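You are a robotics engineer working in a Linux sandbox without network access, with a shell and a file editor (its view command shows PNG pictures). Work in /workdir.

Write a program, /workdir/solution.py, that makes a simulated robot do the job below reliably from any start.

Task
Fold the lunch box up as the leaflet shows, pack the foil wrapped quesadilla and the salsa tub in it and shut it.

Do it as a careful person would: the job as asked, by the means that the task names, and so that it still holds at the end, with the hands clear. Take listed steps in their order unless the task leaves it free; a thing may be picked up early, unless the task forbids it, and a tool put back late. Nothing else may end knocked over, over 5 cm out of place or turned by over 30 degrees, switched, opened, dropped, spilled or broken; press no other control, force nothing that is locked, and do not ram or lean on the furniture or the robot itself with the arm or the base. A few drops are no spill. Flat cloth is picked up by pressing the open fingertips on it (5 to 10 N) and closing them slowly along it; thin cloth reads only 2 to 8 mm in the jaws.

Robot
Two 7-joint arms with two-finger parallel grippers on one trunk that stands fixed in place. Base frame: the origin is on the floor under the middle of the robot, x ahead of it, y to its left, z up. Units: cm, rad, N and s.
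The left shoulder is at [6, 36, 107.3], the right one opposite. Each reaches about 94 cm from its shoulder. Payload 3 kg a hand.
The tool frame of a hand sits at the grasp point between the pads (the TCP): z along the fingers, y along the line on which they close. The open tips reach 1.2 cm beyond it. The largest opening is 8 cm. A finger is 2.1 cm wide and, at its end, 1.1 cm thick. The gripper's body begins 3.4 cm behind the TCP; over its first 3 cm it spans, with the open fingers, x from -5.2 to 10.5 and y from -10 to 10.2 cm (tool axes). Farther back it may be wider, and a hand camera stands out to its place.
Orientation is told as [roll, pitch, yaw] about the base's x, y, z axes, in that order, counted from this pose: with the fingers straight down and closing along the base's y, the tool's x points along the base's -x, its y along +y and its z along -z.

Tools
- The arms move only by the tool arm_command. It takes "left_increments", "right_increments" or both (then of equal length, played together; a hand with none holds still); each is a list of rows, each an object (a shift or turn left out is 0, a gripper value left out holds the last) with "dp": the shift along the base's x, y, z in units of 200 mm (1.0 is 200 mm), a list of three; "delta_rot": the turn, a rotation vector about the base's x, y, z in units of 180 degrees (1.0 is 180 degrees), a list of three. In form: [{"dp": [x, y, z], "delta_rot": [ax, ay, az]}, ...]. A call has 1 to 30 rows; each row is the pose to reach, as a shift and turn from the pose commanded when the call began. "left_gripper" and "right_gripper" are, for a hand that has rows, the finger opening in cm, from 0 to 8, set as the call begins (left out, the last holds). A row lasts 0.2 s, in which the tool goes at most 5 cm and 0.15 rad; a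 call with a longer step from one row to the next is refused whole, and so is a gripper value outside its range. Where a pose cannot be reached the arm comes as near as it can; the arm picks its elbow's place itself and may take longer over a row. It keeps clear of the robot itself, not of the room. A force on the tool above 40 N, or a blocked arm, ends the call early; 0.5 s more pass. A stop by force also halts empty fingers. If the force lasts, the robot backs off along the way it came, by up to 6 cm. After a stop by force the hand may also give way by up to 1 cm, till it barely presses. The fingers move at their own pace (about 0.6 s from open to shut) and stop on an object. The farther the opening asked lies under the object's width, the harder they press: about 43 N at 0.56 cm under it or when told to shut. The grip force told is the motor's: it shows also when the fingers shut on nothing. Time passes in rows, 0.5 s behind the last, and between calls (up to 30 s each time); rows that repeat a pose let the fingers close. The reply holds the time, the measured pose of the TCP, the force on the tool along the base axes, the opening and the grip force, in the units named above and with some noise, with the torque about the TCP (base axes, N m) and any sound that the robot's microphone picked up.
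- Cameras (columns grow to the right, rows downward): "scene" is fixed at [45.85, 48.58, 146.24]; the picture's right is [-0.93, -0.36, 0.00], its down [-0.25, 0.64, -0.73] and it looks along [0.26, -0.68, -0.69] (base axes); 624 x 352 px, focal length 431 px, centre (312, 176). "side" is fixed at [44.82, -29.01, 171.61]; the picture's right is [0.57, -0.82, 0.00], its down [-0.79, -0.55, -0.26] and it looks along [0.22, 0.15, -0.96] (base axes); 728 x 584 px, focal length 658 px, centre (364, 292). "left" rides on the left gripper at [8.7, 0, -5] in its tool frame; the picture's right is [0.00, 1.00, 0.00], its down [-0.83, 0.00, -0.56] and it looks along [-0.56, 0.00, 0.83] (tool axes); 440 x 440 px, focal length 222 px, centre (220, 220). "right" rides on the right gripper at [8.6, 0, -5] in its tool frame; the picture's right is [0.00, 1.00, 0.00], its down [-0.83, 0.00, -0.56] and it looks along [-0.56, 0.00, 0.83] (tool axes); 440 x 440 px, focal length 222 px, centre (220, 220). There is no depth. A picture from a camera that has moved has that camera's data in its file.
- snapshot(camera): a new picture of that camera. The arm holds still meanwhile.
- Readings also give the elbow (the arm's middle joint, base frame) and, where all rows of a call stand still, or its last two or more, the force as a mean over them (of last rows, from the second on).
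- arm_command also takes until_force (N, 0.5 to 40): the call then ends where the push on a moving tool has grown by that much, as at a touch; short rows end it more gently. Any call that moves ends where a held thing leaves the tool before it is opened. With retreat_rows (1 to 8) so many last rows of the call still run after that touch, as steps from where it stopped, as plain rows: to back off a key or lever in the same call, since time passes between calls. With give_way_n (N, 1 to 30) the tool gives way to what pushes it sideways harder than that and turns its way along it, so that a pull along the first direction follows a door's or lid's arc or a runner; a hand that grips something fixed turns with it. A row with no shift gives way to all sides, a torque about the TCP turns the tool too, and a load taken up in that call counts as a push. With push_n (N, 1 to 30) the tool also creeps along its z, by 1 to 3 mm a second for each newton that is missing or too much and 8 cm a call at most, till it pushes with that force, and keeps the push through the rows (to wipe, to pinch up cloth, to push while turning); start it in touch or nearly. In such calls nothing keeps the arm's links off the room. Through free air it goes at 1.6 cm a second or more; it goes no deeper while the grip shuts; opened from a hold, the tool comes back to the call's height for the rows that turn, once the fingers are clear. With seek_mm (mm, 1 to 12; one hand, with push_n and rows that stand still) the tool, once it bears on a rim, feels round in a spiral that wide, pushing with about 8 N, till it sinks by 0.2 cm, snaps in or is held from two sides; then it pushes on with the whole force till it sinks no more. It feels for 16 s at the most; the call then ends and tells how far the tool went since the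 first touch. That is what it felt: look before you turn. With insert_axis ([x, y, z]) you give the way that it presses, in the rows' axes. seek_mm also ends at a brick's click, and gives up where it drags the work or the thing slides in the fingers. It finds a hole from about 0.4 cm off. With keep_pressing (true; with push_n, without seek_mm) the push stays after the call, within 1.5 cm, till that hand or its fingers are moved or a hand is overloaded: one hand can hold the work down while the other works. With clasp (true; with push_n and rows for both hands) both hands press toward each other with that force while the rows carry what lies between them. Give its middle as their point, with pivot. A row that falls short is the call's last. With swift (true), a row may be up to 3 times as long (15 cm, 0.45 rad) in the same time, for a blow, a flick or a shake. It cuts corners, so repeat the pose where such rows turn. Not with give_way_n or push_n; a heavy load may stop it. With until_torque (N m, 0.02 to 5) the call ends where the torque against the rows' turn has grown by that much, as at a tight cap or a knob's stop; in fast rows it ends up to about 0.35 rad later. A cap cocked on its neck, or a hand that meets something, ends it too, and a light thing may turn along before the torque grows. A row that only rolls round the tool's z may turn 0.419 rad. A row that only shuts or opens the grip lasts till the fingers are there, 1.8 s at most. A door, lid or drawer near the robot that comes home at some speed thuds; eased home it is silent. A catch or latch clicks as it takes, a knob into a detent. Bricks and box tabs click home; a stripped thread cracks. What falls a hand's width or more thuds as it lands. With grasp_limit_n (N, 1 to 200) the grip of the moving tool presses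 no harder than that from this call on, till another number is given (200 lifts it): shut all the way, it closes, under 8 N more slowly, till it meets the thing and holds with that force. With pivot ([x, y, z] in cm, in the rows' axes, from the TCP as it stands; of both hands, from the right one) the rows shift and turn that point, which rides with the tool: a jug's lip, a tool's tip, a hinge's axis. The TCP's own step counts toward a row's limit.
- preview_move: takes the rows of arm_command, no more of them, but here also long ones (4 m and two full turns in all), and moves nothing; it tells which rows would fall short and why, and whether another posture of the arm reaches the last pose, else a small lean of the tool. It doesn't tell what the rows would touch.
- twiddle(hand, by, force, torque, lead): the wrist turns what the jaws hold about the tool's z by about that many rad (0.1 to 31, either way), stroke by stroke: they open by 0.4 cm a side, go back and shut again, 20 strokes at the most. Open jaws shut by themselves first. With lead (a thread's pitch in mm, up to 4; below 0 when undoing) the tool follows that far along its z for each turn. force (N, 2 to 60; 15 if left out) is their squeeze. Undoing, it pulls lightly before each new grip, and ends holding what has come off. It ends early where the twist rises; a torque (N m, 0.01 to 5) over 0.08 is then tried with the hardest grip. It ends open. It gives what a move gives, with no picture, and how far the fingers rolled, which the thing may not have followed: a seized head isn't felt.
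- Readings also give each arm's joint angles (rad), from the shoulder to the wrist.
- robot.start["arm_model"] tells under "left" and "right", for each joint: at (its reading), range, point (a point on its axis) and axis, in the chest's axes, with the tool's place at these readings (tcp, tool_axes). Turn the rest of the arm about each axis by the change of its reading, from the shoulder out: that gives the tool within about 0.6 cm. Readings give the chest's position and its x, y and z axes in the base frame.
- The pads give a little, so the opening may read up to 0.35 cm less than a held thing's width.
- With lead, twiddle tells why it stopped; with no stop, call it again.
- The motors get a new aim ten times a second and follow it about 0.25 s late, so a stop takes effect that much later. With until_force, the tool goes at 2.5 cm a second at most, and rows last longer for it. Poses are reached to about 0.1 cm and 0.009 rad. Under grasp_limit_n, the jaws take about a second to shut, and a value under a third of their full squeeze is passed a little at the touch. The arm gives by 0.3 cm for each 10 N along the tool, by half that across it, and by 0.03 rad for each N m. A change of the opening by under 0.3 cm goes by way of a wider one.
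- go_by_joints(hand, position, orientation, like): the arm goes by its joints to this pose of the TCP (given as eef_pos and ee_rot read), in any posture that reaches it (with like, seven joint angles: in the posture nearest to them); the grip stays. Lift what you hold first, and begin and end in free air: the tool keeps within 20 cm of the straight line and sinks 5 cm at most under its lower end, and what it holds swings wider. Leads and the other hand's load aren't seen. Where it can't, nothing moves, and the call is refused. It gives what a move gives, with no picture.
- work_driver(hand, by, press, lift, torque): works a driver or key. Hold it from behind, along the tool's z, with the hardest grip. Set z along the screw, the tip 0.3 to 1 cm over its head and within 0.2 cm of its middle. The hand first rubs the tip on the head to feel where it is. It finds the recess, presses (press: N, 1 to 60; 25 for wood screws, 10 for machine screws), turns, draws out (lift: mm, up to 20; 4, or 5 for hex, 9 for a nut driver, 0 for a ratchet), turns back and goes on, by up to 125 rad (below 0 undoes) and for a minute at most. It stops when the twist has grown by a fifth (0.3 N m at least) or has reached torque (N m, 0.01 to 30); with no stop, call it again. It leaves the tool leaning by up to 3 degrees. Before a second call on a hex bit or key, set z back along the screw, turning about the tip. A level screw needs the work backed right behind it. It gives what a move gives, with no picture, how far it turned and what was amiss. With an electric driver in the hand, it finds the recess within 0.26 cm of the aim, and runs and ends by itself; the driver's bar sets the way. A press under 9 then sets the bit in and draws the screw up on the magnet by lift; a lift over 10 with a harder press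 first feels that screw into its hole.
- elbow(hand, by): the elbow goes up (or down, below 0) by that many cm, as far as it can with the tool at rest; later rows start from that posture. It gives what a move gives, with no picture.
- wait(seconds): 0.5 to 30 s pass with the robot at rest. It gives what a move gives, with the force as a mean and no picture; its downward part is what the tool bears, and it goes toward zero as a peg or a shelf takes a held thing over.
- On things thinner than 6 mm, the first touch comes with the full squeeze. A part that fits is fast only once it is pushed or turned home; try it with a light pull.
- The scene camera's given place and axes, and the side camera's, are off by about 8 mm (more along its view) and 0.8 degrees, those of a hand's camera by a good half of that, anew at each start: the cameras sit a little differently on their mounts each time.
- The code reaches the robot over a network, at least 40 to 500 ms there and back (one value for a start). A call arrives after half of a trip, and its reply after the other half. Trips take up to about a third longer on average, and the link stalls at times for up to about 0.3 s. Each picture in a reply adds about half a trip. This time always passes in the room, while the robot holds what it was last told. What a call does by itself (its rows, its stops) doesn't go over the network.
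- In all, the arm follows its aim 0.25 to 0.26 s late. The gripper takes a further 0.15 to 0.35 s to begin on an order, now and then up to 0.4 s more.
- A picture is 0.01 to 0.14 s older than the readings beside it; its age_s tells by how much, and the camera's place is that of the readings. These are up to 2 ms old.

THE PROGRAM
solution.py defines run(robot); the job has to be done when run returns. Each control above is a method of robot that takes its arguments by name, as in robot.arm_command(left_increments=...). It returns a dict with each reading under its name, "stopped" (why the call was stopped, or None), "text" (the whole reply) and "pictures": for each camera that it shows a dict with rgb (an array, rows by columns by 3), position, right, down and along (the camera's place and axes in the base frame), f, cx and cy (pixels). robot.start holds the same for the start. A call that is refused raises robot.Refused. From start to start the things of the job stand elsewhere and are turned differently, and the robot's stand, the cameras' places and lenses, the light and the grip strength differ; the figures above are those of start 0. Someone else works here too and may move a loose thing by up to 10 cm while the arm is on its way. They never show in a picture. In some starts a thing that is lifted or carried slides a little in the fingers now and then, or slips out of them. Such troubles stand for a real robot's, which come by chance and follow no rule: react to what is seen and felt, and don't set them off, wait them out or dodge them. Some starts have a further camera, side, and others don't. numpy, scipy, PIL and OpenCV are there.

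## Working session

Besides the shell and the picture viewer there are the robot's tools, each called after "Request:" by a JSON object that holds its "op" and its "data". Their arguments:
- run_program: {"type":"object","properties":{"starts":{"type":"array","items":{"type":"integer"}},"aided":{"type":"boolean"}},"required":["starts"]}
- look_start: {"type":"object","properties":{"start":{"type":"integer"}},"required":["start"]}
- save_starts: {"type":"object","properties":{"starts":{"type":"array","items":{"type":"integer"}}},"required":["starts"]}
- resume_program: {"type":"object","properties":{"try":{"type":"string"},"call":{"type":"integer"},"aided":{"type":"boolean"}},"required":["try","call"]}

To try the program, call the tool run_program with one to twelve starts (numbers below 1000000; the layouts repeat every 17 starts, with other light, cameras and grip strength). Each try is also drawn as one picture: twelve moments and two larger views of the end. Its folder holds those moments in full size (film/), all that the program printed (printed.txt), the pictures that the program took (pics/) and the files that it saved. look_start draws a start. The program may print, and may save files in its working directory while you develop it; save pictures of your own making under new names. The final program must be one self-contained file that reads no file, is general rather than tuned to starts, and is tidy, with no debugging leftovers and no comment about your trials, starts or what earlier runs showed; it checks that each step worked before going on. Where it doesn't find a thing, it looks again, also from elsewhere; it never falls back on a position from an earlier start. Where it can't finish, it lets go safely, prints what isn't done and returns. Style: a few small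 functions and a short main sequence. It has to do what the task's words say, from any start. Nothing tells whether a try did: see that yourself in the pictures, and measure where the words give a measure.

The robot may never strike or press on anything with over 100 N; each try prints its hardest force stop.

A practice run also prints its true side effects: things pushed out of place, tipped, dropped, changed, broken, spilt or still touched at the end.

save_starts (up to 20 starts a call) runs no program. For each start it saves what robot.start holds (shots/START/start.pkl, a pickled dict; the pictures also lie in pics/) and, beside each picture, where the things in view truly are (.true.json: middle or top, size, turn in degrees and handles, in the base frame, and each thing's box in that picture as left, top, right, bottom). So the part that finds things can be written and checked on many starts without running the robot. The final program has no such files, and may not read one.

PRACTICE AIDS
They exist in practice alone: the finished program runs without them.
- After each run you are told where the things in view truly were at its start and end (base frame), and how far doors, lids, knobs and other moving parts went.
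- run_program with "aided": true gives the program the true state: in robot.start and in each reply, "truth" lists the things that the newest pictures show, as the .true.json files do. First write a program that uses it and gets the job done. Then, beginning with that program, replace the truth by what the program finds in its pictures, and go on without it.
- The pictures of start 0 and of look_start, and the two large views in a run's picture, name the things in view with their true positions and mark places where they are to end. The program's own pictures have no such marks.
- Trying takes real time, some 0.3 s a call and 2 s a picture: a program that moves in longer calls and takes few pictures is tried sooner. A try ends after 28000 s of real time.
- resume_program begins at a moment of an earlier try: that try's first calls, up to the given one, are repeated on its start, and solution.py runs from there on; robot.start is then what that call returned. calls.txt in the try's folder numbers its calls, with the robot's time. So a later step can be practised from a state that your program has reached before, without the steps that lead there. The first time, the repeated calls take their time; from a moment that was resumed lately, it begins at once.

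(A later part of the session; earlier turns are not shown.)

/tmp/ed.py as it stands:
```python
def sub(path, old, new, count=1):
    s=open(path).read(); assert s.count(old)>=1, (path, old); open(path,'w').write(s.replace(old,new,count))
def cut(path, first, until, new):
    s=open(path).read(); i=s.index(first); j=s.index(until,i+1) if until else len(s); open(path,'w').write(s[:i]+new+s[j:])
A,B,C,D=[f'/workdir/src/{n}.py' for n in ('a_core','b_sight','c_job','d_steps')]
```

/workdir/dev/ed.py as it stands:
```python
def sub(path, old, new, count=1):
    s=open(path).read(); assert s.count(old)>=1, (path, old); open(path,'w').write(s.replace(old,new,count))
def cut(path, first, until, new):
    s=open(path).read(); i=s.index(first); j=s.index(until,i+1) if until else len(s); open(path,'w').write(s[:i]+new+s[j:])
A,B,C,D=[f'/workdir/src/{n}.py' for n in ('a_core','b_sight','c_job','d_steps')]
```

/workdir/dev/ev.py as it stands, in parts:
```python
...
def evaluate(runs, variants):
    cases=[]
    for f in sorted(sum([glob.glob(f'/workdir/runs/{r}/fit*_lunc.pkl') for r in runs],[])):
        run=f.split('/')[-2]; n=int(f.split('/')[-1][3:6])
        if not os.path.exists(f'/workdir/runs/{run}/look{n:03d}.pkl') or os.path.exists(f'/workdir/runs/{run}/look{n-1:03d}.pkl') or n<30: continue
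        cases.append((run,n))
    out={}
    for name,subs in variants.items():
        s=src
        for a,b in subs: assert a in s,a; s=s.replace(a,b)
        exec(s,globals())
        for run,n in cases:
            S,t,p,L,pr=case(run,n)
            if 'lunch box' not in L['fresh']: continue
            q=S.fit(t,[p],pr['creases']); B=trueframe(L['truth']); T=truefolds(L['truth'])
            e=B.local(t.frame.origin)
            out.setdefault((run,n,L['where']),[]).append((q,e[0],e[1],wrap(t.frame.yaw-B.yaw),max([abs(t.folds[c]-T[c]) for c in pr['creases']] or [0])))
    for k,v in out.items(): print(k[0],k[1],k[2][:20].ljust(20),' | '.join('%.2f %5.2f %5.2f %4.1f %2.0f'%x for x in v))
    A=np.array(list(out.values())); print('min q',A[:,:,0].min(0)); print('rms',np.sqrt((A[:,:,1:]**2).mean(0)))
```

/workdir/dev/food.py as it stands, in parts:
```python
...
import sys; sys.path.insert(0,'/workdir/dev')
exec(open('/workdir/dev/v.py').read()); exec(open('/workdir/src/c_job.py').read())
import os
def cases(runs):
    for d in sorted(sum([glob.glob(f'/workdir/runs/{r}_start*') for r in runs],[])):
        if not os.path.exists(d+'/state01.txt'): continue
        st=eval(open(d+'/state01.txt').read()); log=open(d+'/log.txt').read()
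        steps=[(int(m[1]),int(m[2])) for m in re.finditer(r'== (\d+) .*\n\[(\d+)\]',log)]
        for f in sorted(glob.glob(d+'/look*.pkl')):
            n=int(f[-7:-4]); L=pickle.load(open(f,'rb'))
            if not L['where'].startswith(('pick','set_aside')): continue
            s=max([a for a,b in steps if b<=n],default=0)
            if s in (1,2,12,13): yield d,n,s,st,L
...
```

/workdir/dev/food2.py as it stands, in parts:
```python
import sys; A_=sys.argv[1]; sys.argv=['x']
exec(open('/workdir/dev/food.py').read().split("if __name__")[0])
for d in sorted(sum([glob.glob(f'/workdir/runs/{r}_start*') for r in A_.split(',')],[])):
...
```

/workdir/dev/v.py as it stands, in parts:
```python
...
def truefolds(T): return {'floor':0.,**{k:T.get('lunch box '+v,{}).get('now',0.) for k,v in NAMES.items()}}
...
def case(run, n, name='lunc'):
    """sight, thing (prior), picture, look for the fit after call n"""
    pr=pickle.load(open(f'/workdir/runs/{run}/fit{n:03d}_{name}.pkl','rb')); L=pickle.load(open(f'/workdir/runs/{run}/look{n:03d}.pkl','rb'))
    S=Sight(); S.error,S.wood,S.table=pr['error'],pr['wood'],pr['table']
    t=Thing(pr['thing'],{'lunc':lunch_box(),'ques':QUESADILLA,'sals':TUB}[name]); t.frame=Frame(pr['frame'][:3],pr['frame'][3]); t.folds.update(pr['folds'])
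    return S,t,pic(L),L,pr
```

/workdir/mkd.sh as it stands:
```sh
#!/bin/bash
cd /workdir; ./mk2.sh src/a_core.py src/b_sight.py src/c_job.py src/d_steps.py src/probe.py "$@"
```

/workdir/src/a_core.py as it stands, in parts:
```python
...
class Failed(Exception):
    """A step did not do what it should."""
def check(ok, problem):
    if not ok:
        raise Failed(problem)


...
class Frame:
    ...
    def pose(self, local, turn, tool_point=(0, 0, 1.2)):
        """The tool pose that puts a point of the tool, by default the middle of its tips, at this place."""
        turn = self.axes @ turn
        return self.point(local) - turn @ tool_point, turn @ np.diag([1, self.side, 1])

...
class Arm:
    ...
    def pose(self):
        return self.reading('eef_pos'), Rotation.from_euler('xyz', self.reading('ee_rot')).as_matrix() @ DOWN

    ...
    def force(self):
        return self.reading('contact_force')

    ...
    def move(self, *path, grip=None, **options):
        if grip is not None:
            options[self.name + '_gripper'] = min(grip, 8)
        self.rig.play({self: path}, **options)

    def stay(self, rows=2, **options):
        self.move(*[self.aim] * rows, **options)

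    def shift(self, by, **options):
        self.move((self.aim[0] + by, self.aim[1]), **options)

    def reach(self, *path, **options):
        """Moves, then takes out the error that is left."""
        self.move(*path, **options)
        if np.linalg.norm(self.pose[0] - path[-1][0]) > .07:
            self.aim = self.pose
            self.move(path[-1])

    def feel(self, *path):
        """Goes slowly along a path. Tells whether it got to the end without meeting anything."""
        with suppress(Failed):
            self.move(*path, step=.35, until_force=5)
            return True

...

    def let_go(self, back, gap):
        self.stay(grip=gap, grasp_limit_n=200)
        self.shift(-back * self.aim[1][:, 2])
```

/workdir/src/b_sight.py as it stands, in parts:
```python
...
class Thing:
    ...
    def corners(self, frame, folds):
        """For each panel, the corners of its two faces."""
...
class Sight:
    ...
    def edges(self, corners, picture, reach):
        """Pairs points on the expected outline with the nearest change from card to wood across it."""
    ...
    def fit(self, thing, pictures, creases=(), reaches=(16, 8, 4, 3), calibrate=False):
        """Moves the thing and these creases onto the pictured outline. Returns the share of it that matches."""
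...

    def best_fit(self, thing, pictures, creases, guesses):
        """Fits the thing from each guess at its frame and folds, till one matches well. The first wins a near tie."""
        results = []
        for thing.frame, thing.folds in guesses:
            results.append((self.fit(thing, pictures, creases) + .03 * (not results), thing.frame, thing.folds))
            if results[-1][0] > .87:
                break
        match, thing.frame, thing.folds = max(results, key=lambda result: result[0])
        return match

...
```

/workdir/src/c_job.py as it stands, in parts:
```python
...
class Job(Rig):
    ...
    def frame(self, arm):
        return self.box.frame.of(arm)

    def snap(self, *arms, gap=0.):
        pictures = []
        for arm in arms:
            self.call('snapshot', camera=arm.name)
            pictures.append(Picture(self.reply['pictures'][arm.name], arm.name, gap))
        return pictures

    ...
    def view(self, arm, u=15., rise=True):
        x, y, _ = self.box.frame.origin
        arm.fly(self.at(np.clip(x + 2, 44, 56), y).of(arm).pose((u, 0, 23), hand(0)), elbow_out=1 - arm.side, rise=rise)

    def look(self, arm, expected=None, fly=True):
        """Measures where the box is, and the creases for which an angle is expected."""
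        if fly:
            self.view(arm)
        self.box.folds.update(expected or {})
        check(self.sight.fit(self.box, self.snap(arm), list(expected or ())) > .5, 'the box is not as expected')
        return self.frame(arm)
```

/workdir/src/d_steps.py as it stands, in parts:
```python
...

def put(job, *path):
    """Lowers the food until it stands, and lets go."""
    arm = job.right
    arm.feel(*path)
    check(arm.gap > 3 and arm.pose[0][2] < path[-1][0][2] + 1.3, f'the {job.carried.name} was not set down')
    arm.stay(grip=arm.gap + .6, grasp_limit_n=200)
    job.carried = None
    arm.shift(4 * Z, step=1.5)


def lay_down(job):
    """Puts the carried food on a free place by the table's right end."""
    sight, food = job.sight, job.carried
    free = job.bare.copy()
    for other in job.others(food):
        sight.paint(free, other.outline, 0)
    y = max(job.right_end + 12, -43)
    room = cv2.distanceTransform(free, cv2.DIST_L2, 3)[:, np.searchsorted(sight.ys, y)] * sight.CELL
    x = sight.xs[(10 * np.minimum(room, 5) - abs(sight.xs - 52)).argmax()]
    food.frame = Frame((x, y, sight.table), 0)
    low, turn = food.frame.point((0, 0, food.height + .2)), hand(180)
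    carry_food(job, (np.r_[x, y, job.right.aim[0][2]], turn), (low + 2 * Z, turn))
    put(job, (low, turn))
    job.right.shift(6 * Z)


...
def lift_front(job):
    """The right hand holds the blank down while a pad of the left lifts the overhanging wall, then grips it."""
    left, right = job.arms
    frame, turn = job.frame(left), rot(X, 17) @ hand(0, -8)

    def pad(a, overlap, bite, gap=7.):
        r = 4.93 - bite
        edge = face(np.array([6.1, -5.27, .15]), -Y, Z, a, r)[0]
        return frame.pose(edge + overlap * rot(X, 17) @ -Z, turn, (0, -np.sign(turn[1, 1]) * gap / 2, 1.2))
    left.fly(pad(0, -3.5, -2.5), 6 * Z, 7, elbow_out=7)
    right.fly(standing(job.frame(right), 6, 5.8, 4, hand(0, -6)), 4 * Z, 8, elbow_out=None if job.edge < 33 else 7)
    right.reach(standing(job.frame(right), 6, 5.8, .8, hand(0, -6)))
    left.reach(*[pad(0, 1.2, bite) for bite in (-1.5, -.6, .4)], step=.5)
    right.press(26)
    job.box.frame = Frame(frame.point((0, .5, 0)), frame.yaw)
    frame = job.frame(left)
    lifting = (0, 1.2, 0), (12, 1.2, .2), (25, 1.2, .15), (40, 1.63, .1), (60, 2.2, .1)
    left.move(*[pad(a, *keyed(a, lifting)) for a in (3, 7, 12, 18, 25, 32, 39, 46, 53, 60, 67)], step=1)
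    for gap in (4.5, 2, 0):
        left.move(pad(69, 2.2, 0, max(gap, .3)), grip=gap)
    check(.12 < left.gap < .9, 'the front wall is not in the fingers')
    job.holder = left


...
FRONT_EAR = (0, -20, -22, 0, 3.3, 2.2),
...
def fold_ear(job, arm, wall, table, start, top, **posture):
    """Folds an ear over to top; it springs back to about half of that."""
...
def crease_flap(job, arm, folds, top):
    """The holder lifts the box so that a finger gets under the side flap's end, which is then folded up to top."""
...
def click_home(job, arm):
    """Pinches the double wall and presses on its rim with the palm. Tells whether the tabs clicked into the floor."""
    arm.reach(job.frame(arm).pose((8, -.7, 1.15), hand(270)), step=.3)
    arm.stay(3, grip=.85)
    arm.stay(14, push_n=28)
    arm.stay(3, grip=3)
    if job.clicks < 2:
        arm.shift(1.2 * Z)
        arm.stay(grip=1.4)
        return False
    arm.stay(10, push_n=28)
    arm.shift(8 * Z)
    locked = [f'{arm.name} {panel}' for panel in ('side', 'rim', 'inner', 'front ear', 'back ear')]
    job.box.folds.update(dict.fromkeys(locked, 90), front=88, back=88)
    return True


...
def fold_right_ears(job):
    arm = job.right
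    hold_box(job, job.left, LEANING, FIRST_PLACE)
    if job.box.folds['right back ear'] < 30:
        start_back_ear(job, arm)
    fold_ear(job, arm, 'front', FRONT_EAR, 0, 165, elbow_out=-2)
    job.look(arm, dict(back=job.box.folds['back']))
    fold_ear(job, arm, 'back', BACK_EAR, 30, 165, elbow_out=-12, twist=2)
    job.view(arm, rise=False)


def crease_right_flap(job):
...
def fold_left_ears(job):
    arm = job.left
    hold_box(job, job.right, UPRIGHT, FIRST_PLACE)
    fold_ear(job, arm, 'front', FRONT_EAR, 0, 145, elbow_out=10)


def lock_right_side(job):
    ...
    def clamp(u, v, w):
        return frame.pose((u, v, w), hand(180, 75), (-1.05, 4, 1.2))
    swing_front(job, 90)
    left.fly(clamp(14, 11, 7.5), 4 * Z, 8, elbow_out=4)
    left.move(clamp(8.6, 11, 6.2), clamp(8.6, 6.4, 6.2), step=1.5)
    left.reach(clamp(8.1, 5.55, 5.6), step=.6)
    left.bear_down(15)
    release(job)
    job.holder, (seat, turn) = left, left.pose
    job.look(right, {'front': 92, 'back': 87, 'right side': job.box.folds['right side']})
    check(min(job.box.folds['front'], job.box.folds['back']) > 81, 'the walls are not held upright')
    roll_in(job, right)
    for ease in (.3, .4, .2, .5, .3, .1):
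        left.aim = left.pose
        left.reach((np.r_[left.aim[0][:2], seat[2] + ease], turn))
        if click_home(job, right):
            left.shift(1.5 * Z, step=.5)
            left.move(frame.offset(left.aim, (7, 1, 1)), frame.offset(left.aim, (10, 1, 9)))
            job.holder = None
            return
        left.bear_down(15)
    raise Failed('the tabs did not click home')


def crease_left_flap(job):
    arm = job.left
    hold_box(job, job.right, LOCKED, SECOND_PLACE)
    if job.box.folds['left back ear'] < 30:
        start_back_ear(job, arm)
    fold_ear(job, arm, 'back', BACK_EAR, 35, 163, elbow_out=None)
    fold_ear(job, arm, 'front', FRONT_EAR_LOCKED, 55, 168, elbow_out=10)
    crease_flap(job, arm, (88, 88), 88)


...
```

Request:
{"op": "resume_program", "data": {"try": "094_start34", "call": 246, "aided": true}}

```text
start 34: the program ran to its end; ended at 464 s after 40 calls; force stops 1, the hardest at 40 N; side effects: lunch left front ear is still touched; lunch right side is still touched; lunch right inner is still touched; picture: runs/096_start34/film.png
truly, at the start (base frame, cm): lunch box middle [60.2, -11.8, 74.1], turned -30.0 degrees; foil wrapped quesadilla middle [49.3, -31.8, 74.8], turned 155.0 degrees; lunch box inside top [60.4, -11.5, 74.3], turned -30.0 degrees; salsa tub middle [67.8, -35.3, 75.0], turned -77.0 degrees; lunch box left inner wall middle [45.8, -3.5, 74.1], turned to 0.0 degrees (shut 90.0, open 0.0); lunch box left wall top middle [48.2, -4.9, 74.1], turned to 0.0 degrees (shut 90.0, open 0.0); lunch box left back ear middle [55.1, 0.0, 74.1], turned to 0.0 degrees (shut 90.0, open 0.0); lunch box left outer wall middle [50.7, -6.4, 74.1], turned to -0.0 degrees (shut 90.0, open 0.0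); lunch box left lid wing middle [60.2, 6.2, 74.1], turned to 0.0 degrees (shut 90.0, open 0.0); lunch box front wall middle [56.3, -18.5, 74.1], turned to 0.0 degrees (shut 90.0, open 0.0); lunch box left front ear middle [47.4, -13.3, 74.1], turned to -0.0 degrees (shut 90.0, open 0.0); white lid middle [48.0, 26.2, 75.2], turned 90.0 degrees; lunch box right front ear middle [65.2, -23.6, 74.1], turned to -0.0 degrees (shut 90.0, open 0.0); green lid middle [56.8, 26.2, 75.2], turned 90.0 degrees; lunch box back wall middle [64.1, -5.1, 74.1], turned to -0.0 degrees (shut 90.0, open 0.0); lunch box lid middle [67.9, 1.5, 74.1], turned to -0.0 degrees (shut 90.0, open 0.0)
truly, at the end (base frame, cm): lunch box middle [52.7, -8.9, 74.2], turned -89.0 degrees; foil wrapped quesadilla middle [50.7, -40.5, 74.8], turned -180.0 degrees; lunch box inside top [53.1, -8.9, 74.3], turned -89.0 degrees; salsa tub middle [62.8, -40.7, 75.0], turned -77.0 degrees; lunch box right inner wall middle [52.8, -16.3, 77.1], turned to 107.6 degrees (shut 90.0, open 0.0); lunch box right outer wall middle [52.9, -17.3, 76.8], turned to 89.4 degrees (shut 90.0, open 0.0); lunch box right wall top middle [52.8, -17.0, 79.5], turned to 64.3 degrees (shut 90.0, open 0.0); lunch box right front ear middle [49.8, -17.0, 76.7], turned to 89.4 degrees (shut 90.0, open 0.0); lunch box right back ear middle [56.2, -16.9, 76.9], turned to 89.4 degrees (shut 90.0, open 0.0); lunch box left back ear middle [58.1, 1.4, 76.5], turned to -0.9 degrees (shut 90.0, open 0.0); lunch box left outer wall middle [52.5, 2.0, 74.2], turned to 0.5 degrees (shut 90.0, open 0.0); lunch box left front ear middle [49.4, -0.4, 76.6], turned to 73.3 degrees (shut 90.0, open 0.0); lunch box left lid wing middle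 [59.2, 0.3, 84.3], turned to 0.7 degrees (shut 90.0, open 0.0); lunch box left wall top middle [52.4, 4.8, 74.2], turned to 0.7 degrees (shut 90.0, open 0.0); lunch box front wall middle [47.4, -9.0, 76.7], turned to 89.1 degrees (shut 90.0, open 0.0); lunch box left inner wall middle [52.3, 7.7, 74.2], turned to 0.4 degrees (shut 90.0, open 0.0)
truly, parts that move: lunch box left inner wall turns from 90 (shut) to 0 (open) degrees: 0 at the start, 0 to 0.5 on the way, 0.4 at the end; lunch box left wall top turns from 90 (shut) to 0 (open) degrees: 0 at the start, -0.4 to 0.8 on the way, 0.7 at the end; lunch box left back ear turns from 90 (shut) to 0 (open) degrees: 0 at the start, -3.1 to 0.3 on the way, -0.9 at the end; lunch box left outer wall turns from 90 (shut) to 0 (open) degrees: -0 at the start, -0.2 to 2.5 on the way, 0.5 at the end; lunch box left lid wing turns from 90 (shut) to 0 (open) degrees: 0 at the start, 0 to 1.9 on the way, 0.7 at the end; lunch box front wall turns from 90 (shut) to 0 (open) degrees: 0 at the start, 0 to 97.6 on the way, 89.1 at the end; lunch box left front ear turns from 90 (shut) to 0 (open) degrees: -0 at the start, -0.3 to 157.3 on the way, 73.3 at the end; lunch box right front ear turns from 90 (shut) to 0 (open) degrees: -0 at the start, -0 to 157.2 on the way, 89.4 at the end
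seat 0.00 F15.0 FW91.7 BW84.8 WT72 [53.0, -8.9] rF-0.7
0.3 0.05 F9.2 FW91.7 BW84.8 WT69 [53.0, -8.9] rF0.1
0.1 0.09 F7.6 FW91.6 BW84.8 WT69 [53.0, -8.9] rF0.6
0.1 0.11 F4.9 FW91.6 BW84.8 WT69 [53.0, -8.9] rF1.0
0.05 0.11 F4.6 FW91.6 BW84.8 WT69 [53.0, -8.9] rF0.7
0.05 0.11 F5.1 FW91.6 BW84.8 WT69 [53.0, -8.9] rF0.1
0.05 0.16 F3.4 FW91.4 BW84.8 WT69 [52.9, -8.9] rF0.7
0.05 0.16 F3.5 FW91.4 BW84.8 WT69 [52.9, -8.9] rF0.6
0.05 0.21 F2.5 FW91.2 BW84.8 WT69 [52.9, -9.0] rF-0.7
0.05 0.19 F2.5 FW91.2 BW84.8 WT69 [52.9, -9.0] rF0.4
0.05 0.20 F1.6 FW90.9 BW84.8 WT69 [52.9, -9.0] rF-0.2
0.05 0.22 F0.6 FW90.9 BW84.8 WT69 [52.9, -9.0] rF-0.5
0.05 0.29 F0.7 FW80.6 BW84.8 WT66 [52.8, -8.9] rF-0.5
seat 0.00 F13.2 FW85.7 BW84.8 WT64 [52.8, -8.9] rF0.0
0.3 0.09 F9.2 FW85.7 BW84.8 WT64 [52.7, -8.9] rF0.0
0.1 0.16 F9.0 FW85.1 BW84.8 WT64 [52.7, -8.9] rF-0.1
```

```bash
cd /workdir; cat > /tmp/e5.py <<'EOF'
exec(open('/workdir/dev/ed.py').read())
sub(A, '''    def let_go(self''', '''    def ease_off(self, newtons):
        """Lifts the hand by small steps till it presses down no harder than this."""
        for _ in range(15):
            if self.force[2] > newtons:
                self.move(*[(self.aim[0] + np.clip((self.force[2] - newtons) / 30, .05, .3) * Z, self.aim[1])] * 5)

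    def let_go(self''')
sub(D, "    job.holder, (seat, turn) = left, left.pose\n", "    job.holder = left\n")
sub(D, '''    for ease in (.3, .4, .2, .5, .3, .1):
        left.aim = left.pose
        left.reach((np.r_[left.aim[0][:2], seat[2] + ease], turn))
''', '''    for newtons in (2.9, 2, 15, 1.4, 15, 5):
        left.ease_off(newtons)
''')
sub(D, "        arm.shift(1.2 * Z)\n        arm.stay(grip=1.4)", "        arm.shift(1.7 * Z)\n        arm.stay(grip=1.4)")
cut(D, "def put(job", "def lay_down", '''def put(job, *path):
    """Lowers the food until it stands, and lets go. If it slips out on the way, the fingertips feel it lie there."""
    arm = job.right
    touched = not arm.feel(*path)
    check((arm.gap > 3 or touched) and arm.pose[0][2] < path[-1][0][2] + 1.3, f'the {job.carried.name} was not set down')
    arm.stay(grip=arm.gap + .6, grasp_limit_n=200)
    job.carried = None
    arm.shift(4 * Z, step=1.5)


''')
EOF
python3 /tmp/e5.py; cat > dev/ears.py <<'EOF'
import sys,os; sys.path.insert(0,'/workdir/dev')
exec(open('/workdir/dev/v.py').read())
for d in sorted(glob.glob('/workdir/runs/094_start*'))[:int(sys.argv[1])]:
    log=open(d+'/log.txt').read(); steps=[(int(m[1]),int(m[2])) for m in re.finditer(r'== (\d+) .*\n\[(\d+)\]',log)]
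    out=[]
    for f in sorted(glob.glob(d+'/fit*_lunc.pkl')):
        n=int(os.path.basename(f)[3:6]); s=max([a for a,b in steps if b<=n],default=0)
        if s not in (5,6,8,9,10) or not os.path.exists(f'{d}/look{n:03d}.pkl'): continue
        S,t,p,L,pr=case(os.path.basename(d),n)
        if L['where'].startswith('survey'): continue
        S.fit(t,[p],pr['creases']); F,folds=t.frame,dict(t.folds); o=f"{s}{L['where'][:6]}{p.camera[0]}"
        for e in ('front ear','back ear'):
            c=f'{p.camera} {e}'; r=[]
            for a in (0,80):
                t.frame,t.folds=F,{**folds,c:a}; C=t.corners(F,t.folds); sm,tg,vis=S.edges(C,p,3)
                r.append(2*len(sm)-vis)
            o+=f" {truefolds(L['truth'])[c]:.0f}:{r[1]-r[0]:+d}"
        out.append(o)
    print(os.path.basename(d)[9:],' | '.join(out))
EOF
python3 dev/ears.py 12
```

```text
34 5hold_bl 0:-38 -1:-27 | 5hold_bl 0:-38 -1:-32 | 5hold_br 1:-29 -1:-31 | 5fold_rr 88:+31 46:+32 | 6hold_br 88:+32 80:+39 | 6creaser 88:+25 80:+41 | 8hold_bl 77:+35 -1:-24 | 8lock_rr 88:+13 82:+9 | 9hold_br 89:+22 89:+34 | 9hold_bl 74:+28 -1:+6 | 9creasel 89:+19 84:+11 | 10hold_bl 89:+19 84:+10
36 
37 5hold_bl 0:-38 -1:-28 | 5hold_bl 0:-36 -1:-33 | 5hold_br 1:-27 -1:-32 | 5fold_rr 87:+30 47:+33 | 6hold_br 87:+32 80:+39 | 6creaser 87:+26 80:+40 | 8hold_bl 78:+32 -1:-33 | 8lock_rr 88:+13 82:+9 | 9hold_br 90:+22 89:+35 | 9hold_bl 76:+26 -1:+6 | 9creasel 88:+20 84:+13 | 10hold_bl 88:+19 84:+12
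40 5hold_bl 0:-38 -1:-19 | 5hold_bl 0:-36 -1:-32 | 5hold_br 0:-25 -1:-28 | 5fold_rr 92:+31 48:+31 | 6hold_br 92:+31 81:+36 | 6creaser 92:+22 81:+39 | 8hold_bl 77:+30 -1:-31 | 8lock_rr 92:+13 81:+7 | 9hold_br 90:+22 89:+31 | 9hold_bl 77:+25 -0:+5 | 9creasel 89:+19 85:+14 | 10hold_bl 89:+19 85:+13
41 5hold_bl 0:-40 -1:+6 | 5hold_bl 0:-36 -1:-32 | 5hold_br 1:-30 -1:-30 | 5fold_rr 88:+34 47:+32 | 6hold_br 88:+35 83:+39 | 6creaser 88:+27 83:+41 | 8hold_bl 77:+34 -1:-32 | 8lock_rr 88:+17 83:+11 | 8hold_br 88:+29 83:+35 | 8hold_bl 66:+35 -1:-30 | 8lock_rr 88:+17 83:+28 | 8hold_br 87:+24 80:+34 | 8hold_br 87:+26 80:+33 | 8hold_bl 61:+34 1:-30 | 8lock_rr 87:+4 80:+12 | 8hold_br 88:+42 83:+33 | 8hold_br 88:+30 82:+37 | 8hold_bl 63:+34 -1:-31 | 8lock_rr 88:+4 82:+12
42 5hold_bl 0:-40 -1:-24 | 5hold_bl 0:-36 -1:-33 | 5hold_br 1:-26 -1:-26 | 5fold_rr 88:+31 46:+33 | 6hold_br 88:+32 80:+39 | 6creaser 88:+23 80:+40 | 8hold_bl 78:+32 -1:-33 | 8lock_rr 88:+12 82:+7 | 9hold_br 89:+31 89:+37 | 9hold_bl 78:+26 -1:+5 | 9creasel 91:+19 85:+19 | 10hold_bl 91:+19 85:+18
43 5hold_bl 0:-40 -1:-20 | 5hold_bl 0:-36 -1:-32 | 5hold_br 0:-29 -1:-30 | 5fold_rr 90:+32 47:+34 | 6hold_br 90:+32 81:+39 | 6creaser 90:+24 81:+39 | 8hold_bl 78:+33 -1:-31 | 8lock_rr 90:+16 81:+13 | 9hold_br 90:+22 89:+37 | 9hold_bl 73:+25 -1:+6 | 9creasel 89:+19 85:+13 | 10hold_bl 89:+18 85:+14
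44 5hold_bl 0:-38 -1:-25 | 5hold_bl 0:-36 -1:-23 | 5hold_br 1:-29 -1:-19 | 5fold_rr 89:+31 46:+32 | 6hold_br 89:+33 80:+38 | 6creaser 89:+24 80:+40 | 8hold_bl 78:+31 -1:-19 | 8lock_rr 89:+17 81:+11 | 9hold_br 89:+25 89:+31 | 9hold_bl 76:+28 -1:+0 | 9creasel 92:+20 83:+12 | 10hold_bl 92:+20 83:+12
45 5hold_bl 0:-36 -1:-29 | 5hold_bl 0:-36 -1:-30 | 5hold_br 1:-30 -1:-29 | 5fold_rr 87:+33 47:+34 | 6hold_br 87:+33 80:+39 | 6creaser 87:+26 80:+40 | 8hold_bl 78:+30 -1:-35 | 8lock_rr 88:+16 81:+9 | 9hold_br 89:+21 89:+28 | 9hold_bl 73:+25 -1:+6 | 9creasel 89:+19 85:+7 | 10hold_bl 89:+18 85:+8
46 5hold_bl 0:-40 -1:-23 | 5hold_bl 0:-36 -1:-35 | 5hold_br 0:-27 -1:-33 | 5fold_rr 87:+30 46:+35 | 6hold_br 87:+32 80:+39 | 6creaser 87:+23 80:+39 | 8hold_bl 76:+31 -1:-33 | 8lock_rr 88:+12 81:+9 | 9hold_br 90:+20 89:+34 | 9hold_bl 73:+26 -1:-1 | 9creasel 90:+19 85:+14 | 10hold_bl 90:+19 85:+14
47 5hold_bl 0:-36 -1:-29 | 5hold_bl 0:-36 -1:-31 | 5hold_br 0:-29 -1:-31 | 5fold_rr 92:+32 46:+30 | 6hold_br 91:+32 81:+39 | 6creaser 92:+27 81:+39 | 8hold_bl 76:+31 -1:-19 | 8lock_rr 91:+15 81:+9 | 9hold_br 89:+23 89:+35 | 9hold_bl 74:+26 -1:+5 | 9creasel 89:+19 84:+13 | 10hold_bl 89:+20 84:+12
48 5hold_bl 0:-40 -1:+6 | 5hold_bl 0:-36 -1:-31 | 5hold_br 0:-27 -1:-33 | 5fold_rr 88:+33 46:+33 | 6hold_br 88:+31 80:+39 | 6creaser 88:+25 80:+40 | 8hold_bl 77:+31 -1:-31 | 8lock_rr 88:+15 80:+10 | 9hold_br 89:+24 89:+34 | 9hold_bl 76:+25 -1:+6 | 9creasel 89:+20 85:+10 | 10hold_bl 89:+19 85:+8
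```

```bash
cd /workdir; cat > /tmp/e6.py <<'EOF'
exec(open('/workdir/dev/ed.py').read())
sub(B, '''    def best_fit(self''', '''    def shows_folded(self, thing, picture, crease):
        """Tells whether the picture agrees better with the crease folded, as believed, than with it flat."""
        def agreement(folds):
            samples, _, visible = self.edges(thing.corners(thing.frame, folds), picture, 3)
            return 2 * len(samples) - visible
        return agreement(thing.folds) > agreement({**thing.folds, crease: 0})

    def best_fit(self''')
cut(C, "    def look(self", None, '''    def look(self, arm, expected=None, folded=(), fly=True):
        """Measures where the box is and the creases for which an angle is expected, and checks the folded ones."""
        if fly:
            self.view(arm)
        box, pictures = self.box, self.snap(arm)
        box.folds.update(expected or {})
        check(self.sight.fit(box, pictures, list(expected or ())) > .5, 'the box is not as expected')
        for crease in folded:
            if not self.sight.shows_folded(box, pictures[0], crease):
                box.folds[crease] = 0
                raise Failed(f'the {crease} is not folded')
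        return self.frame(arm)
''')
sub(D, '''    job.view(arm, rise=False)
''', '''    job.view(arm, rise=False)
    job.look(arm, dict(back=job.box.folds['back']), ('right front ear', 'right back ear'), fly=False)
''')
sub(D, '''    fold_ear(job, arm, 'front', FRONT_EAR, 0, 145, elbow_out=10)
''', '''    fold_ear(job, arm, 'front', FRONT_EAR, 0, 145, elbow_out=10)
    job.look(arm, dict(back=job.box.folds['back']), ['left front ear'])
''')
sub(D, '''    crease_flap(job, arm, (88, 88), 88)
''', '''    job.look(arm, folded=('left front ear', 'left back ear'))
    crease_flap(job, arm, (88, 88), 88)
''')
EOF
python3 /tmp/e6.py; sed -n 30,75p dev/m2.py | cut -c1-240
```

```text
        if job.box.frame is None: job.box.frame=tf('lunch box')
    def find_food(food,p):
        if food.frame is None: food.frame=tf('salsa tub' if 'tub' in food.name else 'foil wrapped quesadilla')
    job.find_box, job.find_food = find_box, find_food
    S=job.sight; S.best_fit=lambda *a,**k:1; S.fit=lambda *a,**k:1; S.fills_outline=lambda *a:True; S.learn_wood=lambda p:0; S.table_sides=lambda p:(EDGES[st%17],RIGHT)
    S.map=lambda *a: np.float32((S.xs[:,None]>EDGES[st%17])&(S.xs[:,None]<EDGES[st%17]+34)&(S.ys>RIGHT))
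    class FixedTable(type(S)):
        table=property(lambda s:74.,lambda s,v:None)
    S.__class__=FixedTable
    call=job.call
    def logged(control, **a):
        global W, CTRL
        W=where(); CTRL=control; m.reset(); r=call(control, **a); w=m.worst; R=REPORT.setdefault(W,{})
        for k,v,bad in (('arms',w['arms'],w['arms'][0]<3.8),('ymin',(w['elbow'],),w['elbow']<RIGHT+.5 and not ('survey' in W and w['elbow']>Y0-1) and not (m.cmd['right'][0][1]-12.1<w['elbow'])),('lim',w['lim'],w['lim'][0]<.1),('j6',(w.get('
            if bad: R[k]=min(R.get(k,v),v)
        job.ncalls=getattr(job,'ncalls',0)+1
        if VERB and m.hook and control!='snapshot':
            print('      ',W,control[:2],*[f'{h[0]} {m.cmd[h][0]} q{m.q[h]}' for h in m.q if h+'_increments' in a or a.get('hand')==h], w['arms'][0], w['elbow'])
        return r
    job.call=logged
    type(job).clicks=property(lambda s:2,lambda s,v:None)
    def hook(s):
        if not job.box.frame or not hulls: return
        B=job.box.frame; R=REPORT.setdefault(W,{}); H={}
        for h in s.q:
            p,r=s.cmd[h]; H[h]=MD.hand_hulls(B.local(p), B.axes.T@r, s.gap[h])
        def put(d,pre):
            for k,v in d.items(): R[pre+k]=min(R.get(pre+k,9),round(v,1))
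        put(MD.clear(H['left'],H['right'],.6),'LR ')
        key=tuple(job.box.folds.values())
        if hook.key!=key: hook.key=key; hook.card=MD.card(**{AB[k]:v for k,v in job.box.folds.items() if k in AB})
        for h in H:
            if np.linalg.norm(s.cmd[h][0]-hook.last.get(h,0))<.05: continue
            hook.last[h]=s.cmd[h][0]
            put(MD.clear(H[h] if CTRL=='go_by_joints' else H[h][2:],hook.card,1.5 if CTRL=='go_by_joints' else .2),h[0]+('J ' if CTRL=='go_by_joints' else ' '))
            if s.cmd[h][0][0]>job.edge+3 if job.edge else 0: put(MD.low(H[h][2:],.4),h[0]+' low ')
    hook.key=None; hook.last={}; m.hook=hook
    return job
def steps(job):
    src=open('/workdir/src/d_steps.py').read(); i=src.index('    steps = ['); j=src.index('    for number')
    ns={**globals(),'job':job}; exec('if 1:\n'+src[i:j],ns); return ns['steps']
def show():
    for w,R in REPORT.items():
        if R: print('   ',ST,w,' '.join(f"{k}={' '.join(map(str,v)) if isinstance(v,tuple) else v};" for k,v in R.items()))
    REPORT.clear()
if __name__=='__main__':
```

```bash
cd /workdir; sed -i 's/S.fills_outline=lambda \*a:True;/S.fills_outline=S.shows_folded=lambda *a:True;/' dev/m2.py; (python3 dev/m2.py 7,2 0 15 > /tmp/a.txt 2>&1 & python3 dev/m2.py 0 0 15 > /tmp/b.txt 2>&1; wait); cut -c1-150 /tmp/b.txt | head -50; grep -E "pick|lay_down|raise_|lift_front|Error|Trace" /tmp/a.txt | cut -c1-150 | head -30
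```

```text
0 0 get_bearings 22 calls 30 s
0 1 set_aside 16 calls 16 s
0 2 set_aside 17 calls 17 s
0 3 raise_front 60 calls 97 s
    0 raise_front:15 speed=-0.39;
    0 raise_front:17 speed=-0.34;
0 4 raise_back 24 calls 36 s
    0 stand_on:2<raise_back:4 j6=0.11;
    0 lift_off:1<raise_back:22 j6=0.11;
0 5 fold_right_ears 48 calls 72 s
    0 carry_box:3<hold_box:13 l body/LID=-0.1;
    0 carry_box:4<hold_box:13 l body/LID=-0.1;
    0 fold_ear:5<fold_right_ears:7 rJ f-/RLW=1.5;
0 6 crease_right_flap 15 calls 23 s
0 7 fold_left_ears 24 calls 33 s
    0 release:2<hold_box:8 j6=0.1;
    0 park:1<hold_box:9 j6=0.03;
    0 view:2<look:3 j6=0.13;
    0 fold_ear:6<fold_left_ears:3 j6=0.1;
    0 fold_ear:7<fold_left_ears:3 arms=3.6 hand l7; j6=0.0;
    0 fold_ear:9<fold_left_ears:3 arms=3.6 hand l7; j6=0.0;
0 8 lock_right_side 30 calls 44 s
    0 view:2<look:3 speed=-0.52;
    0 lock_right_side:11 lJ f-/LLW=0.8;
    0 roll_in:13<lock_right_side:19 r body/RIW=-0.7;
    0 roll_in:14<lock_right_side:19 r body/RIW=-1.6;
    0 click_home:2<lock_right_side:22 r body/RIW=-2.1;
0 9 crease_left_flap 46 calls 75 s
    0 view:2<look:3 j6=0.06;
    0 carry_box:3<hold_box:13 r body/RLW=0.1;
    0 start_back_ear:5<crease_left_flap:4 l bbox/LLW=0.0;
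    0 start_back_ear:6<crease_left_flap:4 arms=3.6 fork l6; j6=0.02;
    0 fold_ear:5<crease_left_flap:5 j6=0.02; lJ f-/LLW=1.5;
    0 fold_ear:7<crease_left_flap:5 l bbox/LLW=-0.2; l bbox/LID=-0.1;
    0 fold_ear:6<crease_left_flap:6 j6=0.01;
    0 fold_ear:7<crease_left_flap:6 j6=0.04;
    0 fold_ear:9<crease_left_flap:6 j6=0.01;
    0 crease_flap:16<crease_left_flap:8 j6=0.11;
    0 crease_flap:18<crease_left_flap:8 j6=0.11;
    0 crease_flap:20<crease_left_flap:8 j6=0.14;
    0 crease_flap:23<crease_left_flap:8 l body/LLW=0.1;
0 10 lock_left_side 20 calls 30 s
    0 roll_in:13<lock_left_side:4 l body/LIW=-0.7;
    0 roll_in:14<lock_left_side:4 l body/LIW=-1.6;
    0 lock_left_side:6 l body/LIW=-1.5;
    0 click_home:2<lock_left_side:8 l body/LIW=-2.1;
0 11 place_box 17 calls 21 s
0 12 pack 19 calls 26 s
    0 put:3<pack:9 r bbox/LID=0.1;
    0 put:7<pack:9 r bbox/LID=0.1;
7 3 raise_front 50 calls 79 s
    7 lift_front:10<raise_front:4 j6=0.08;
    7 lift_front:11<raise_front:4 j6=0.01;
    7 lift_front:13<raise_front:4 j6=0.01;
    7 lift_off:1<raise_front:9 j6=0.03;
    7 raise_front:10 j6=0.09;
    7 raise_front:15 speed=-0.34;
    7 raise_front:17 j6=0.14; speed=-0.31;
7 4 raise_back 24 calls 36 s
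    7 raise_back:3 j6=0.03;
    7 stand_on:1<raise_back:4 j6=0.07;
    7 stand_on:2<raise_back:4 j6=0.08;
    7 lift_off:1<raise_back:22 j6=0.09;
    7 lift_off:3<raise_back:22 j6=0.05;
    7 pick:22<pack:4 j6=0.06;
    7 pick:23<pack:4 j6=0.0;
    7 pick:24<pack:4 j6=0.0;
    7 pick:27<pack:4 j6=0.05;
    2 pick:22<set_aside:3 lim=0.09 r 4; j6=0.04;
    2 pick:23<set_aside:3 j6=0.0;
    2 pick:24<set_aside:3 j6=0.03;
    2 pick:27<set_aside:3 j6=0.03;
    2 carry_food:2<lay_down:11 j6=0.09;
    2 put:3<lay_down:12 j6=0.07;
    2 put:5<lay_down:12 j6=0.07;
    2 put:7<lay_down:12 j6=0.11;
2 3 raise_front 60 calls 96 s
    2 lift_front:11<raise_front:4 j6=0.08;
    2 lift_front:13<raise_front:4 j6=0.03;
    2 lift_off:1<raise_front:9 j6=0.04;
```

```bash
cd /workdir; ./mkd.sh; rm -rf src_097; cp -r src src_097
```

```text
(no output)
```

Request:
{"op": "run_program", "data": {"starts": [36,41,43,44,48,52,53,55,56,58,66,67], "aided": true}}

```text
start 36: the program ran to its end; ended at 785 s after 440 calls; force stops 0; side effects: none; picture: runs/097_start36/film.png
truly, at the start (base frame, cm): lunch box middle [47.2, -6.7, 74.1], turned -146.0 degrees; foil wrapped quesadilla middle [38.5, -27.4, 74.8], turned -10.0 degrees; lunch box inside top [47.4, -7.0, 74.3], turned -146.0 degrees; salsa tub middle [52.3, -42.9, 75.0], turned 6.0 degrees; lunch box left wall top middle [58.6, 0.9, 74.1], turned to 0.0 degrees (shut 90.0, open 0.0); lunch box left inner wall middle [61.0, 2.5, 74.1], turned to 0.0 degrees (shut 90.0, open 0.0); lunch box left outer wall middle [56.2, -0.7, 74.1], turned to -0.0 degrees (shut 90.0, open 0.0); lunch box left back ear middle [59.9, -7.4, 74.1], turned to 0.0 degrees (shut 90.0, open 0.0); lunch box left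 front ear middle [51.5, 5.4, 74.1], turned to -0.0 degrees (shut 90.0, open 0.0); lunch box left lid wing middle [63.3, -14.7, 74.1], turned to 0.0 degrees (shut 90.0, open 0.0); lunch box back wall middle [51.5, -13.2, 74.1], turned to -0.0 degrees (shut 90.0, open 0.0); lunch box right lid wing middle [48.2, -24.6, 74.1], turned to 0.0 degrees (shut 90.0, open 0.0); lunch box leaflet middle [84.2, -16.3, 87.3], turned -98.0 degrees; lunch box lid middle [55.7, -19.6, 74.1], turned to -0.0 degrees (shut 90.0, open 0.0); lunch box front wall middle [42.9, -0.2, 74.1], turned to 0.0 degrees (shut 90.0, open 0.0); lunch box right back ear middle [42.8, -18.8, 74.1], turned to 0.0 degrees (shut 90.0, open 0.0)
truly, at the end (base frame, cm): lunch box middle [49.6, -5.3, 74.1], turned -87.0 degrees; foil wrapped quesadilla middle [49.6, -7.3, 75.1], turned 3.0 degrees; lunch box inside top [50.0, -5.3, 74.3], turned -87.0 degrees; salsa tub middle [48.7, -2.7, 75.3], turned 12.0 degrees; lunch box right wall top middle [50.0, -13.3, 79.3], turned to 90.3 degrees (shut 90.0, open 0.0); lunch box right outer wall middle [50.0, -13.6, 76.7], turned to 89.4 degrees (shut 90.0, open 0.0); lunch box right lid wing middle [50.0, -12.0, 77.2], turned to 103.2 degrees (shut 90.0, open 0.0); lunch box left wall top middle [49.1, 2.7, 79.2], turned to 92.3 degrees (shut 90.0, open 0.0); lunch box right inner wall middle [50.0, -12.9, 76.7], turned to 88.9 degrees (shut 90.0, open 0.0); lunch box right back ear middle [52.9, -13.1, 76.5], turned to 89.5 degrees (shut 90.0, open 0.0); lunch box right front ear middle [46.9, -13.5, 76.7], turned to 89.4 degrees (shut 90.0, open 0.0); lunch box lid middle [49.6, -5.3, 79.0], turned to 91.1 degrees (shut 90.0, open 0.0); lunch box left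 outer wall middle [49.1, 3.1, 76.7], turned to 89.4 degrees (shut 90.0, open 0.0); lunch box left front ear middle [46.0, 2.6, 76.7], turned to 89.4 degrees (shut 90.0, open 0.0); lunch box left lid wing middle [49.2, 1.5, 77.2], turned to 103.3 degrees (shut 90.0, open 0.0); lunch box left inner wall middle [49.2, 2.4, 76.7], turned to 86.9 degrees (shut 90.0, open 0.0)
truly, parts that move: lunch box left wall top turns from 90 (shut) to 0 (open) degrees: 0 at the start, -0.3 to 98.5 on the way, 92.3 at the end; lunch box left inner wall turns from 90 (shut) to 0 (open) degrees: 0 at the start, 0 to 108.8 on the way, 86.9 at the end; lunch box left outer wall turns from 90 (shut) to 0 (open) degrees: -0 at the start, -0.1 to 90.5 on the way, 89.4 at the end; lunch box left back ear turns from 90 (shut) to 0 (open) degrees: 0 at the start, -3 to 160.6 on the way, 89.5 at the end; lunch box left front ear turns from 90 (shut) to 0 (open) degrees: -0 at the start, -0.2 to 168.8 on the way, 89.4 at the end; lunch box left lid wing turns from 90 (shut) to 0 (open) degrees: 0 at the start, 0 to 172 on the way, 103.3 at the end; lunch box back wall turns from 90 (shut) to 0 (open) degrees: -0 at the start, -0 to 137.5 on the way, 91.5 at the end; lunch box right lid wing turns from 90 (shut) to 0 (open) degrees: 0 at the start, 0 to 172 on the way, 103.2 at the end
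The lunch box is folded, packed and shut.

start 41: the program ran to its end; ended at 1017 s after 520 calls; force stops 5, the hardest at 40 N; side effects: none; picture: runs/097_start41/film.png
truly, at the start (base frame, cm): lunch box middle [38.1, -20.1, 74.1], turned -79.0 degrees; foil wrapped quesadilla middle [51.6, -40.3, 74.8], turned -141.0 degrees; lunch box inside top [38.5, -20.0, 74.3], turned -79.0 degrees; salsa tub middle [36.2, -51.5, 75.0], turned -162.0 degrees; lunch box leaflet middle [75.2, -2.0, 87.3], turned -74.0 degrees; lunch box right inner wall middle [41.4, -36.4, 74.1], turned to 0.0 degrees (shut 90.0, open 0.0); lunch box right wall top middle [40.8, -33.6, 74.1], turned to 0.0 degrees (shut 90.0, open 0.0); lunch box right outer wall middle [40.3, -30.8, 74.1], turned to -0.0 degrees (shut 90.0, open 0.0); lunch box right front ear middle [32.6, -31.7, 74.1], turned to -0.0 degrees (shut 90.0, open 0.0); lunch box left lid wing middle [51.6, -8.2, 74.1], turned to 0.0 degrees (shut 90.0, open 0.0); lunch box right back ear middle [47.7, -28.7, 74.1], turned to 0.0 degrees (shut 90.0, open 0.0); lunch box tuck flap middle [60.4, -15.7, 74.1], turned to -0.0 degrees (shut 90.0, open 0.0); lunch box lid middle [53.3, -17.1, 74.1], turned to -0.0 degrees (shut 90.0, open 0.0); lunch box left back ear middle [43.7, -8.5, 74.1], turned to 0.0 degrees (shut 90.0, open 0.0); lunch box front wall middle [30.5, -21.6, 74.1], turned to 0.0 degrees (shut 90.0, open 0.0); lunch box right lid wing middle [55.1, -25.9, 74.1], turned to 0.0 degrees (shut 90.0, open 0.0)
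truly, at the end (base frame, cm): lunch box middle [48.6, -4.8, 74.1], turned -90.0 degrees; foil wrapped quesadilla middle [49.4, -7.0, 75.1], turned -178.0 degrees; lunch box inside top [49.0, -4.8, 74.3], turned -90.0 degrees; salsa tub middle [36.2, -51.5, 75.0], turned -162.0 degrees; lunch box tuck flap middle [54.9, -4.9, 91.6], turned to 0.9 degrees (shut 90.0, open 0.0); lunch box left lid wing middle [54.5, 4.2, 84.4], turned to 0.5 degrees (shut 90.0, open 0.0); lunch box lid middle [54.5, -4.9, 84.3], turned to 0.3 degrees (shut 90.0, open 0.0); lunch box left wall top middle [48.6, 3.2, 79.2], turned to 92.3 degrees (shut 90.0, open 0.0); lunch box left outer wall middle [48.6, 3.5, 76.7], turned to 89.4 degrees (shut 90.0, open 0.0); lunch box left back ear middle [51.8, 3.2, 76.7], turned to 89.4 degrees (shut 90.0, open 0.0); lunch box left inner wall middle [48.6, 2.8, 76.7], turned to 86.9 degrees (shut 90.0, open 0.0); lunch box left front ear middle [45.5, 3.2, 76.7], turned to 89.4 degrees (shut 90.0, open 0.0); red lid middle [50.6, 21.2, 75.2], turned 90.0 degrees; green lid middle [41.8, 21.2, 75.2], turned 90.0 degrees; lunch box back wall middle [54.0, -4.9, 76.7], turned to 86.0 degrees (shut 90.0, open 0.0); lunch box right lid wing middle [54.5, -13.9, 84.4], turned to 0.6 degrees (shut 90.0, open 0.0)
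truly, parts that move: lunch box right inner wall turns from 90 (shut) to 0 (open) degrees: 0 at the start, 0 to 111.3 on the way, 87.5 at the end; lunch box right wall top turns from 90 (shut) to 0 (open) degrees: 0 at the start, 0 to 93.4 on the way, 91.7 at the end; lunch box right outer wall turns from 90 (shut) to 0 (open) degrees: -0 at the start, -0 to 90.5 on the way, 89.4 at the end; lunch box right front ear turns from 90 (shut) to 0 (open) degrees: -0 at the start, -0 to 169.3 on the way, 89.4 at the end; lunch box left lid wing turns from 90 (shut) to 0 (open) degrees: 0 at the start, 0 to 2.3 on the way, 0.5 at the end; lunch box right back ear turns from 90 (shut) to 0 (open) degrees: 0 at the start, -1.3 to 150.9 on the way, 89.4 at the end; lunch box tuck flap turns from 90 (shut) to 0 (open) degrees: -0 at the start, -0 to 1.2 on the way, 0.9 at the end; lunch box lid turns from 90 (shut) to 0 (open) degrees: -0 at the start, -0.2 to 13.4 on the way, 0.3 at the end
Stopped: stopped in row 5 (right hand): the force on the tool passed its limit at 40 N (the readings are from after the stop); the commanded pose is now the measured one. Not done: pack, fold wings, shut lid

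start 43: the program ran to its end; ended at 971 s after 476 calls; force stops 0; side effects: none; picture: runs/097_start43/film.png
truly, at the start (base frame, cm): lunch box middle [46.2, -4.6, 74.1], turned 165.0 degrees; foil wrapped quesadilla middle [49.2, -40.2, 74.8], turned -174.0 degrees; lunch box inside top [46.1, -5.0, 74.3], turned 165.0 degrees; salsa tub middle [39.8, -37.4, 75.0], turned 174.0 degrees; lunch box tuck flap middle [40.2, -26.5, 74.1], turned to -0.0 degrees (shut 90.0, open 0.0); lunch box right front ear middle [38.4, 5.5, 74.1], turned to -0.0 degrees (shut 90.0, open 0.0); lunch box front wall middle [48.3, 2.9, 74.1], turned to 0.0 degrees (shut 90.0, open 0.0); lunch box right outer wall middle [35.7, -1.7, 74.1], turned to -0.0 degrees (shut 90.0, open 0.0); lunch box right wall top middle [32.9, -0.9, 74.1], turned to -0.0 degrees (shut 90.0, open 0.0); lunch box right inner wall middle [30.2, -0.2, 74.1], turned to -0.0 degrees (shut 90.0, open 0.0); lunch box lid middle [42.1, -19.5, 74.1], turned to -0.0 degrees (shut 90.0, open 0.0); lunch box left lid wing middle [50.8, -22.0, 74.1], turned to 0.0 degrees (shut 90.0, open 0.0); lunch box right back ear middle [34.3, -9.2, 74.1], turned to 0.0 degrees (shut 90.0, open 0.0); lunch box right lid wing middle [33.4, -17.2, 74.1], turned to 0.0 degrees (shut 90.0, open 0.0); lunch box back wall middle [44.1, -12.1, 74.1], turned to -0.0 degrees (shut 90.0, open 0.0); lunch box left front ear middle [58.2, 0.0, 74.1], turned to -0.0 degrees (shut 90.0, open 0.0)
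truly, at the end (base frame, cm): lunch box middle [49.7, -5.5, 74.1], turned -88.0 degrees; foil wrapped quesadilla middle [49.8, -7.7, 75.1], turned -177.0 degrees; lunch box inside top [50.1, -5.5, 74.3], turned -88.0 degrees; salsa tub middle [48.9, -2.8, 75.3], turned 177.0 degrees; lunch box right wall top middle [49.9, -13.5, 79.3], turned to 90.1 degrees (shut 90.0, open 0.0); lunch box right outer wall middle [50.0, -13.8, 76.7], turned to 89.4 degrees (shut 90.0, open 0.0); lunch box right lid wing middle [49.9, -12.2, 77.2], turned to 103.2 degrees (shut 90.0, open 0.0); lunch box right inner wall middle [49.9, -13.1, 76.7], turned to 89.1 degrees (shut 90.0, open 0.0); lunch box right back ear middle [52.9, -13.4, 76.5], turned to 89.5 degrees (shut 90.0, open 0.0); lunch box left wall top middle [49.4, 2.5, 79.2], turned to 92.3 degrees (shut 90.0, open 0.0); lunch box right front ear middle [46.8, -13.6, 76.7], turned to 89.4 degrees (shut 90.0, open 0.0); lunch box lid middle [49.7, -5.5, 79.0], turned to 91.1 degrees (shut 90.0, open 0.0); lunch box left outer wall middle [49.4, 2.9, 76.7], turned to 89.4 degrees (shut 90.0, open 0.0); lunch box left front ear middle [46.2, 2.4, 76.7], turned to 89.4 degrees (shut 90.0, open 0.0); lunch box left lid wing middle [49.4, 1.3, 77.2], turned to 103.2 degrees (shut 90.0, open 0.0); lunch box left inner wall middle [49.4, 2.2, 76.7], turned to 86.9 degrees (shut 90.0, open 0.0)
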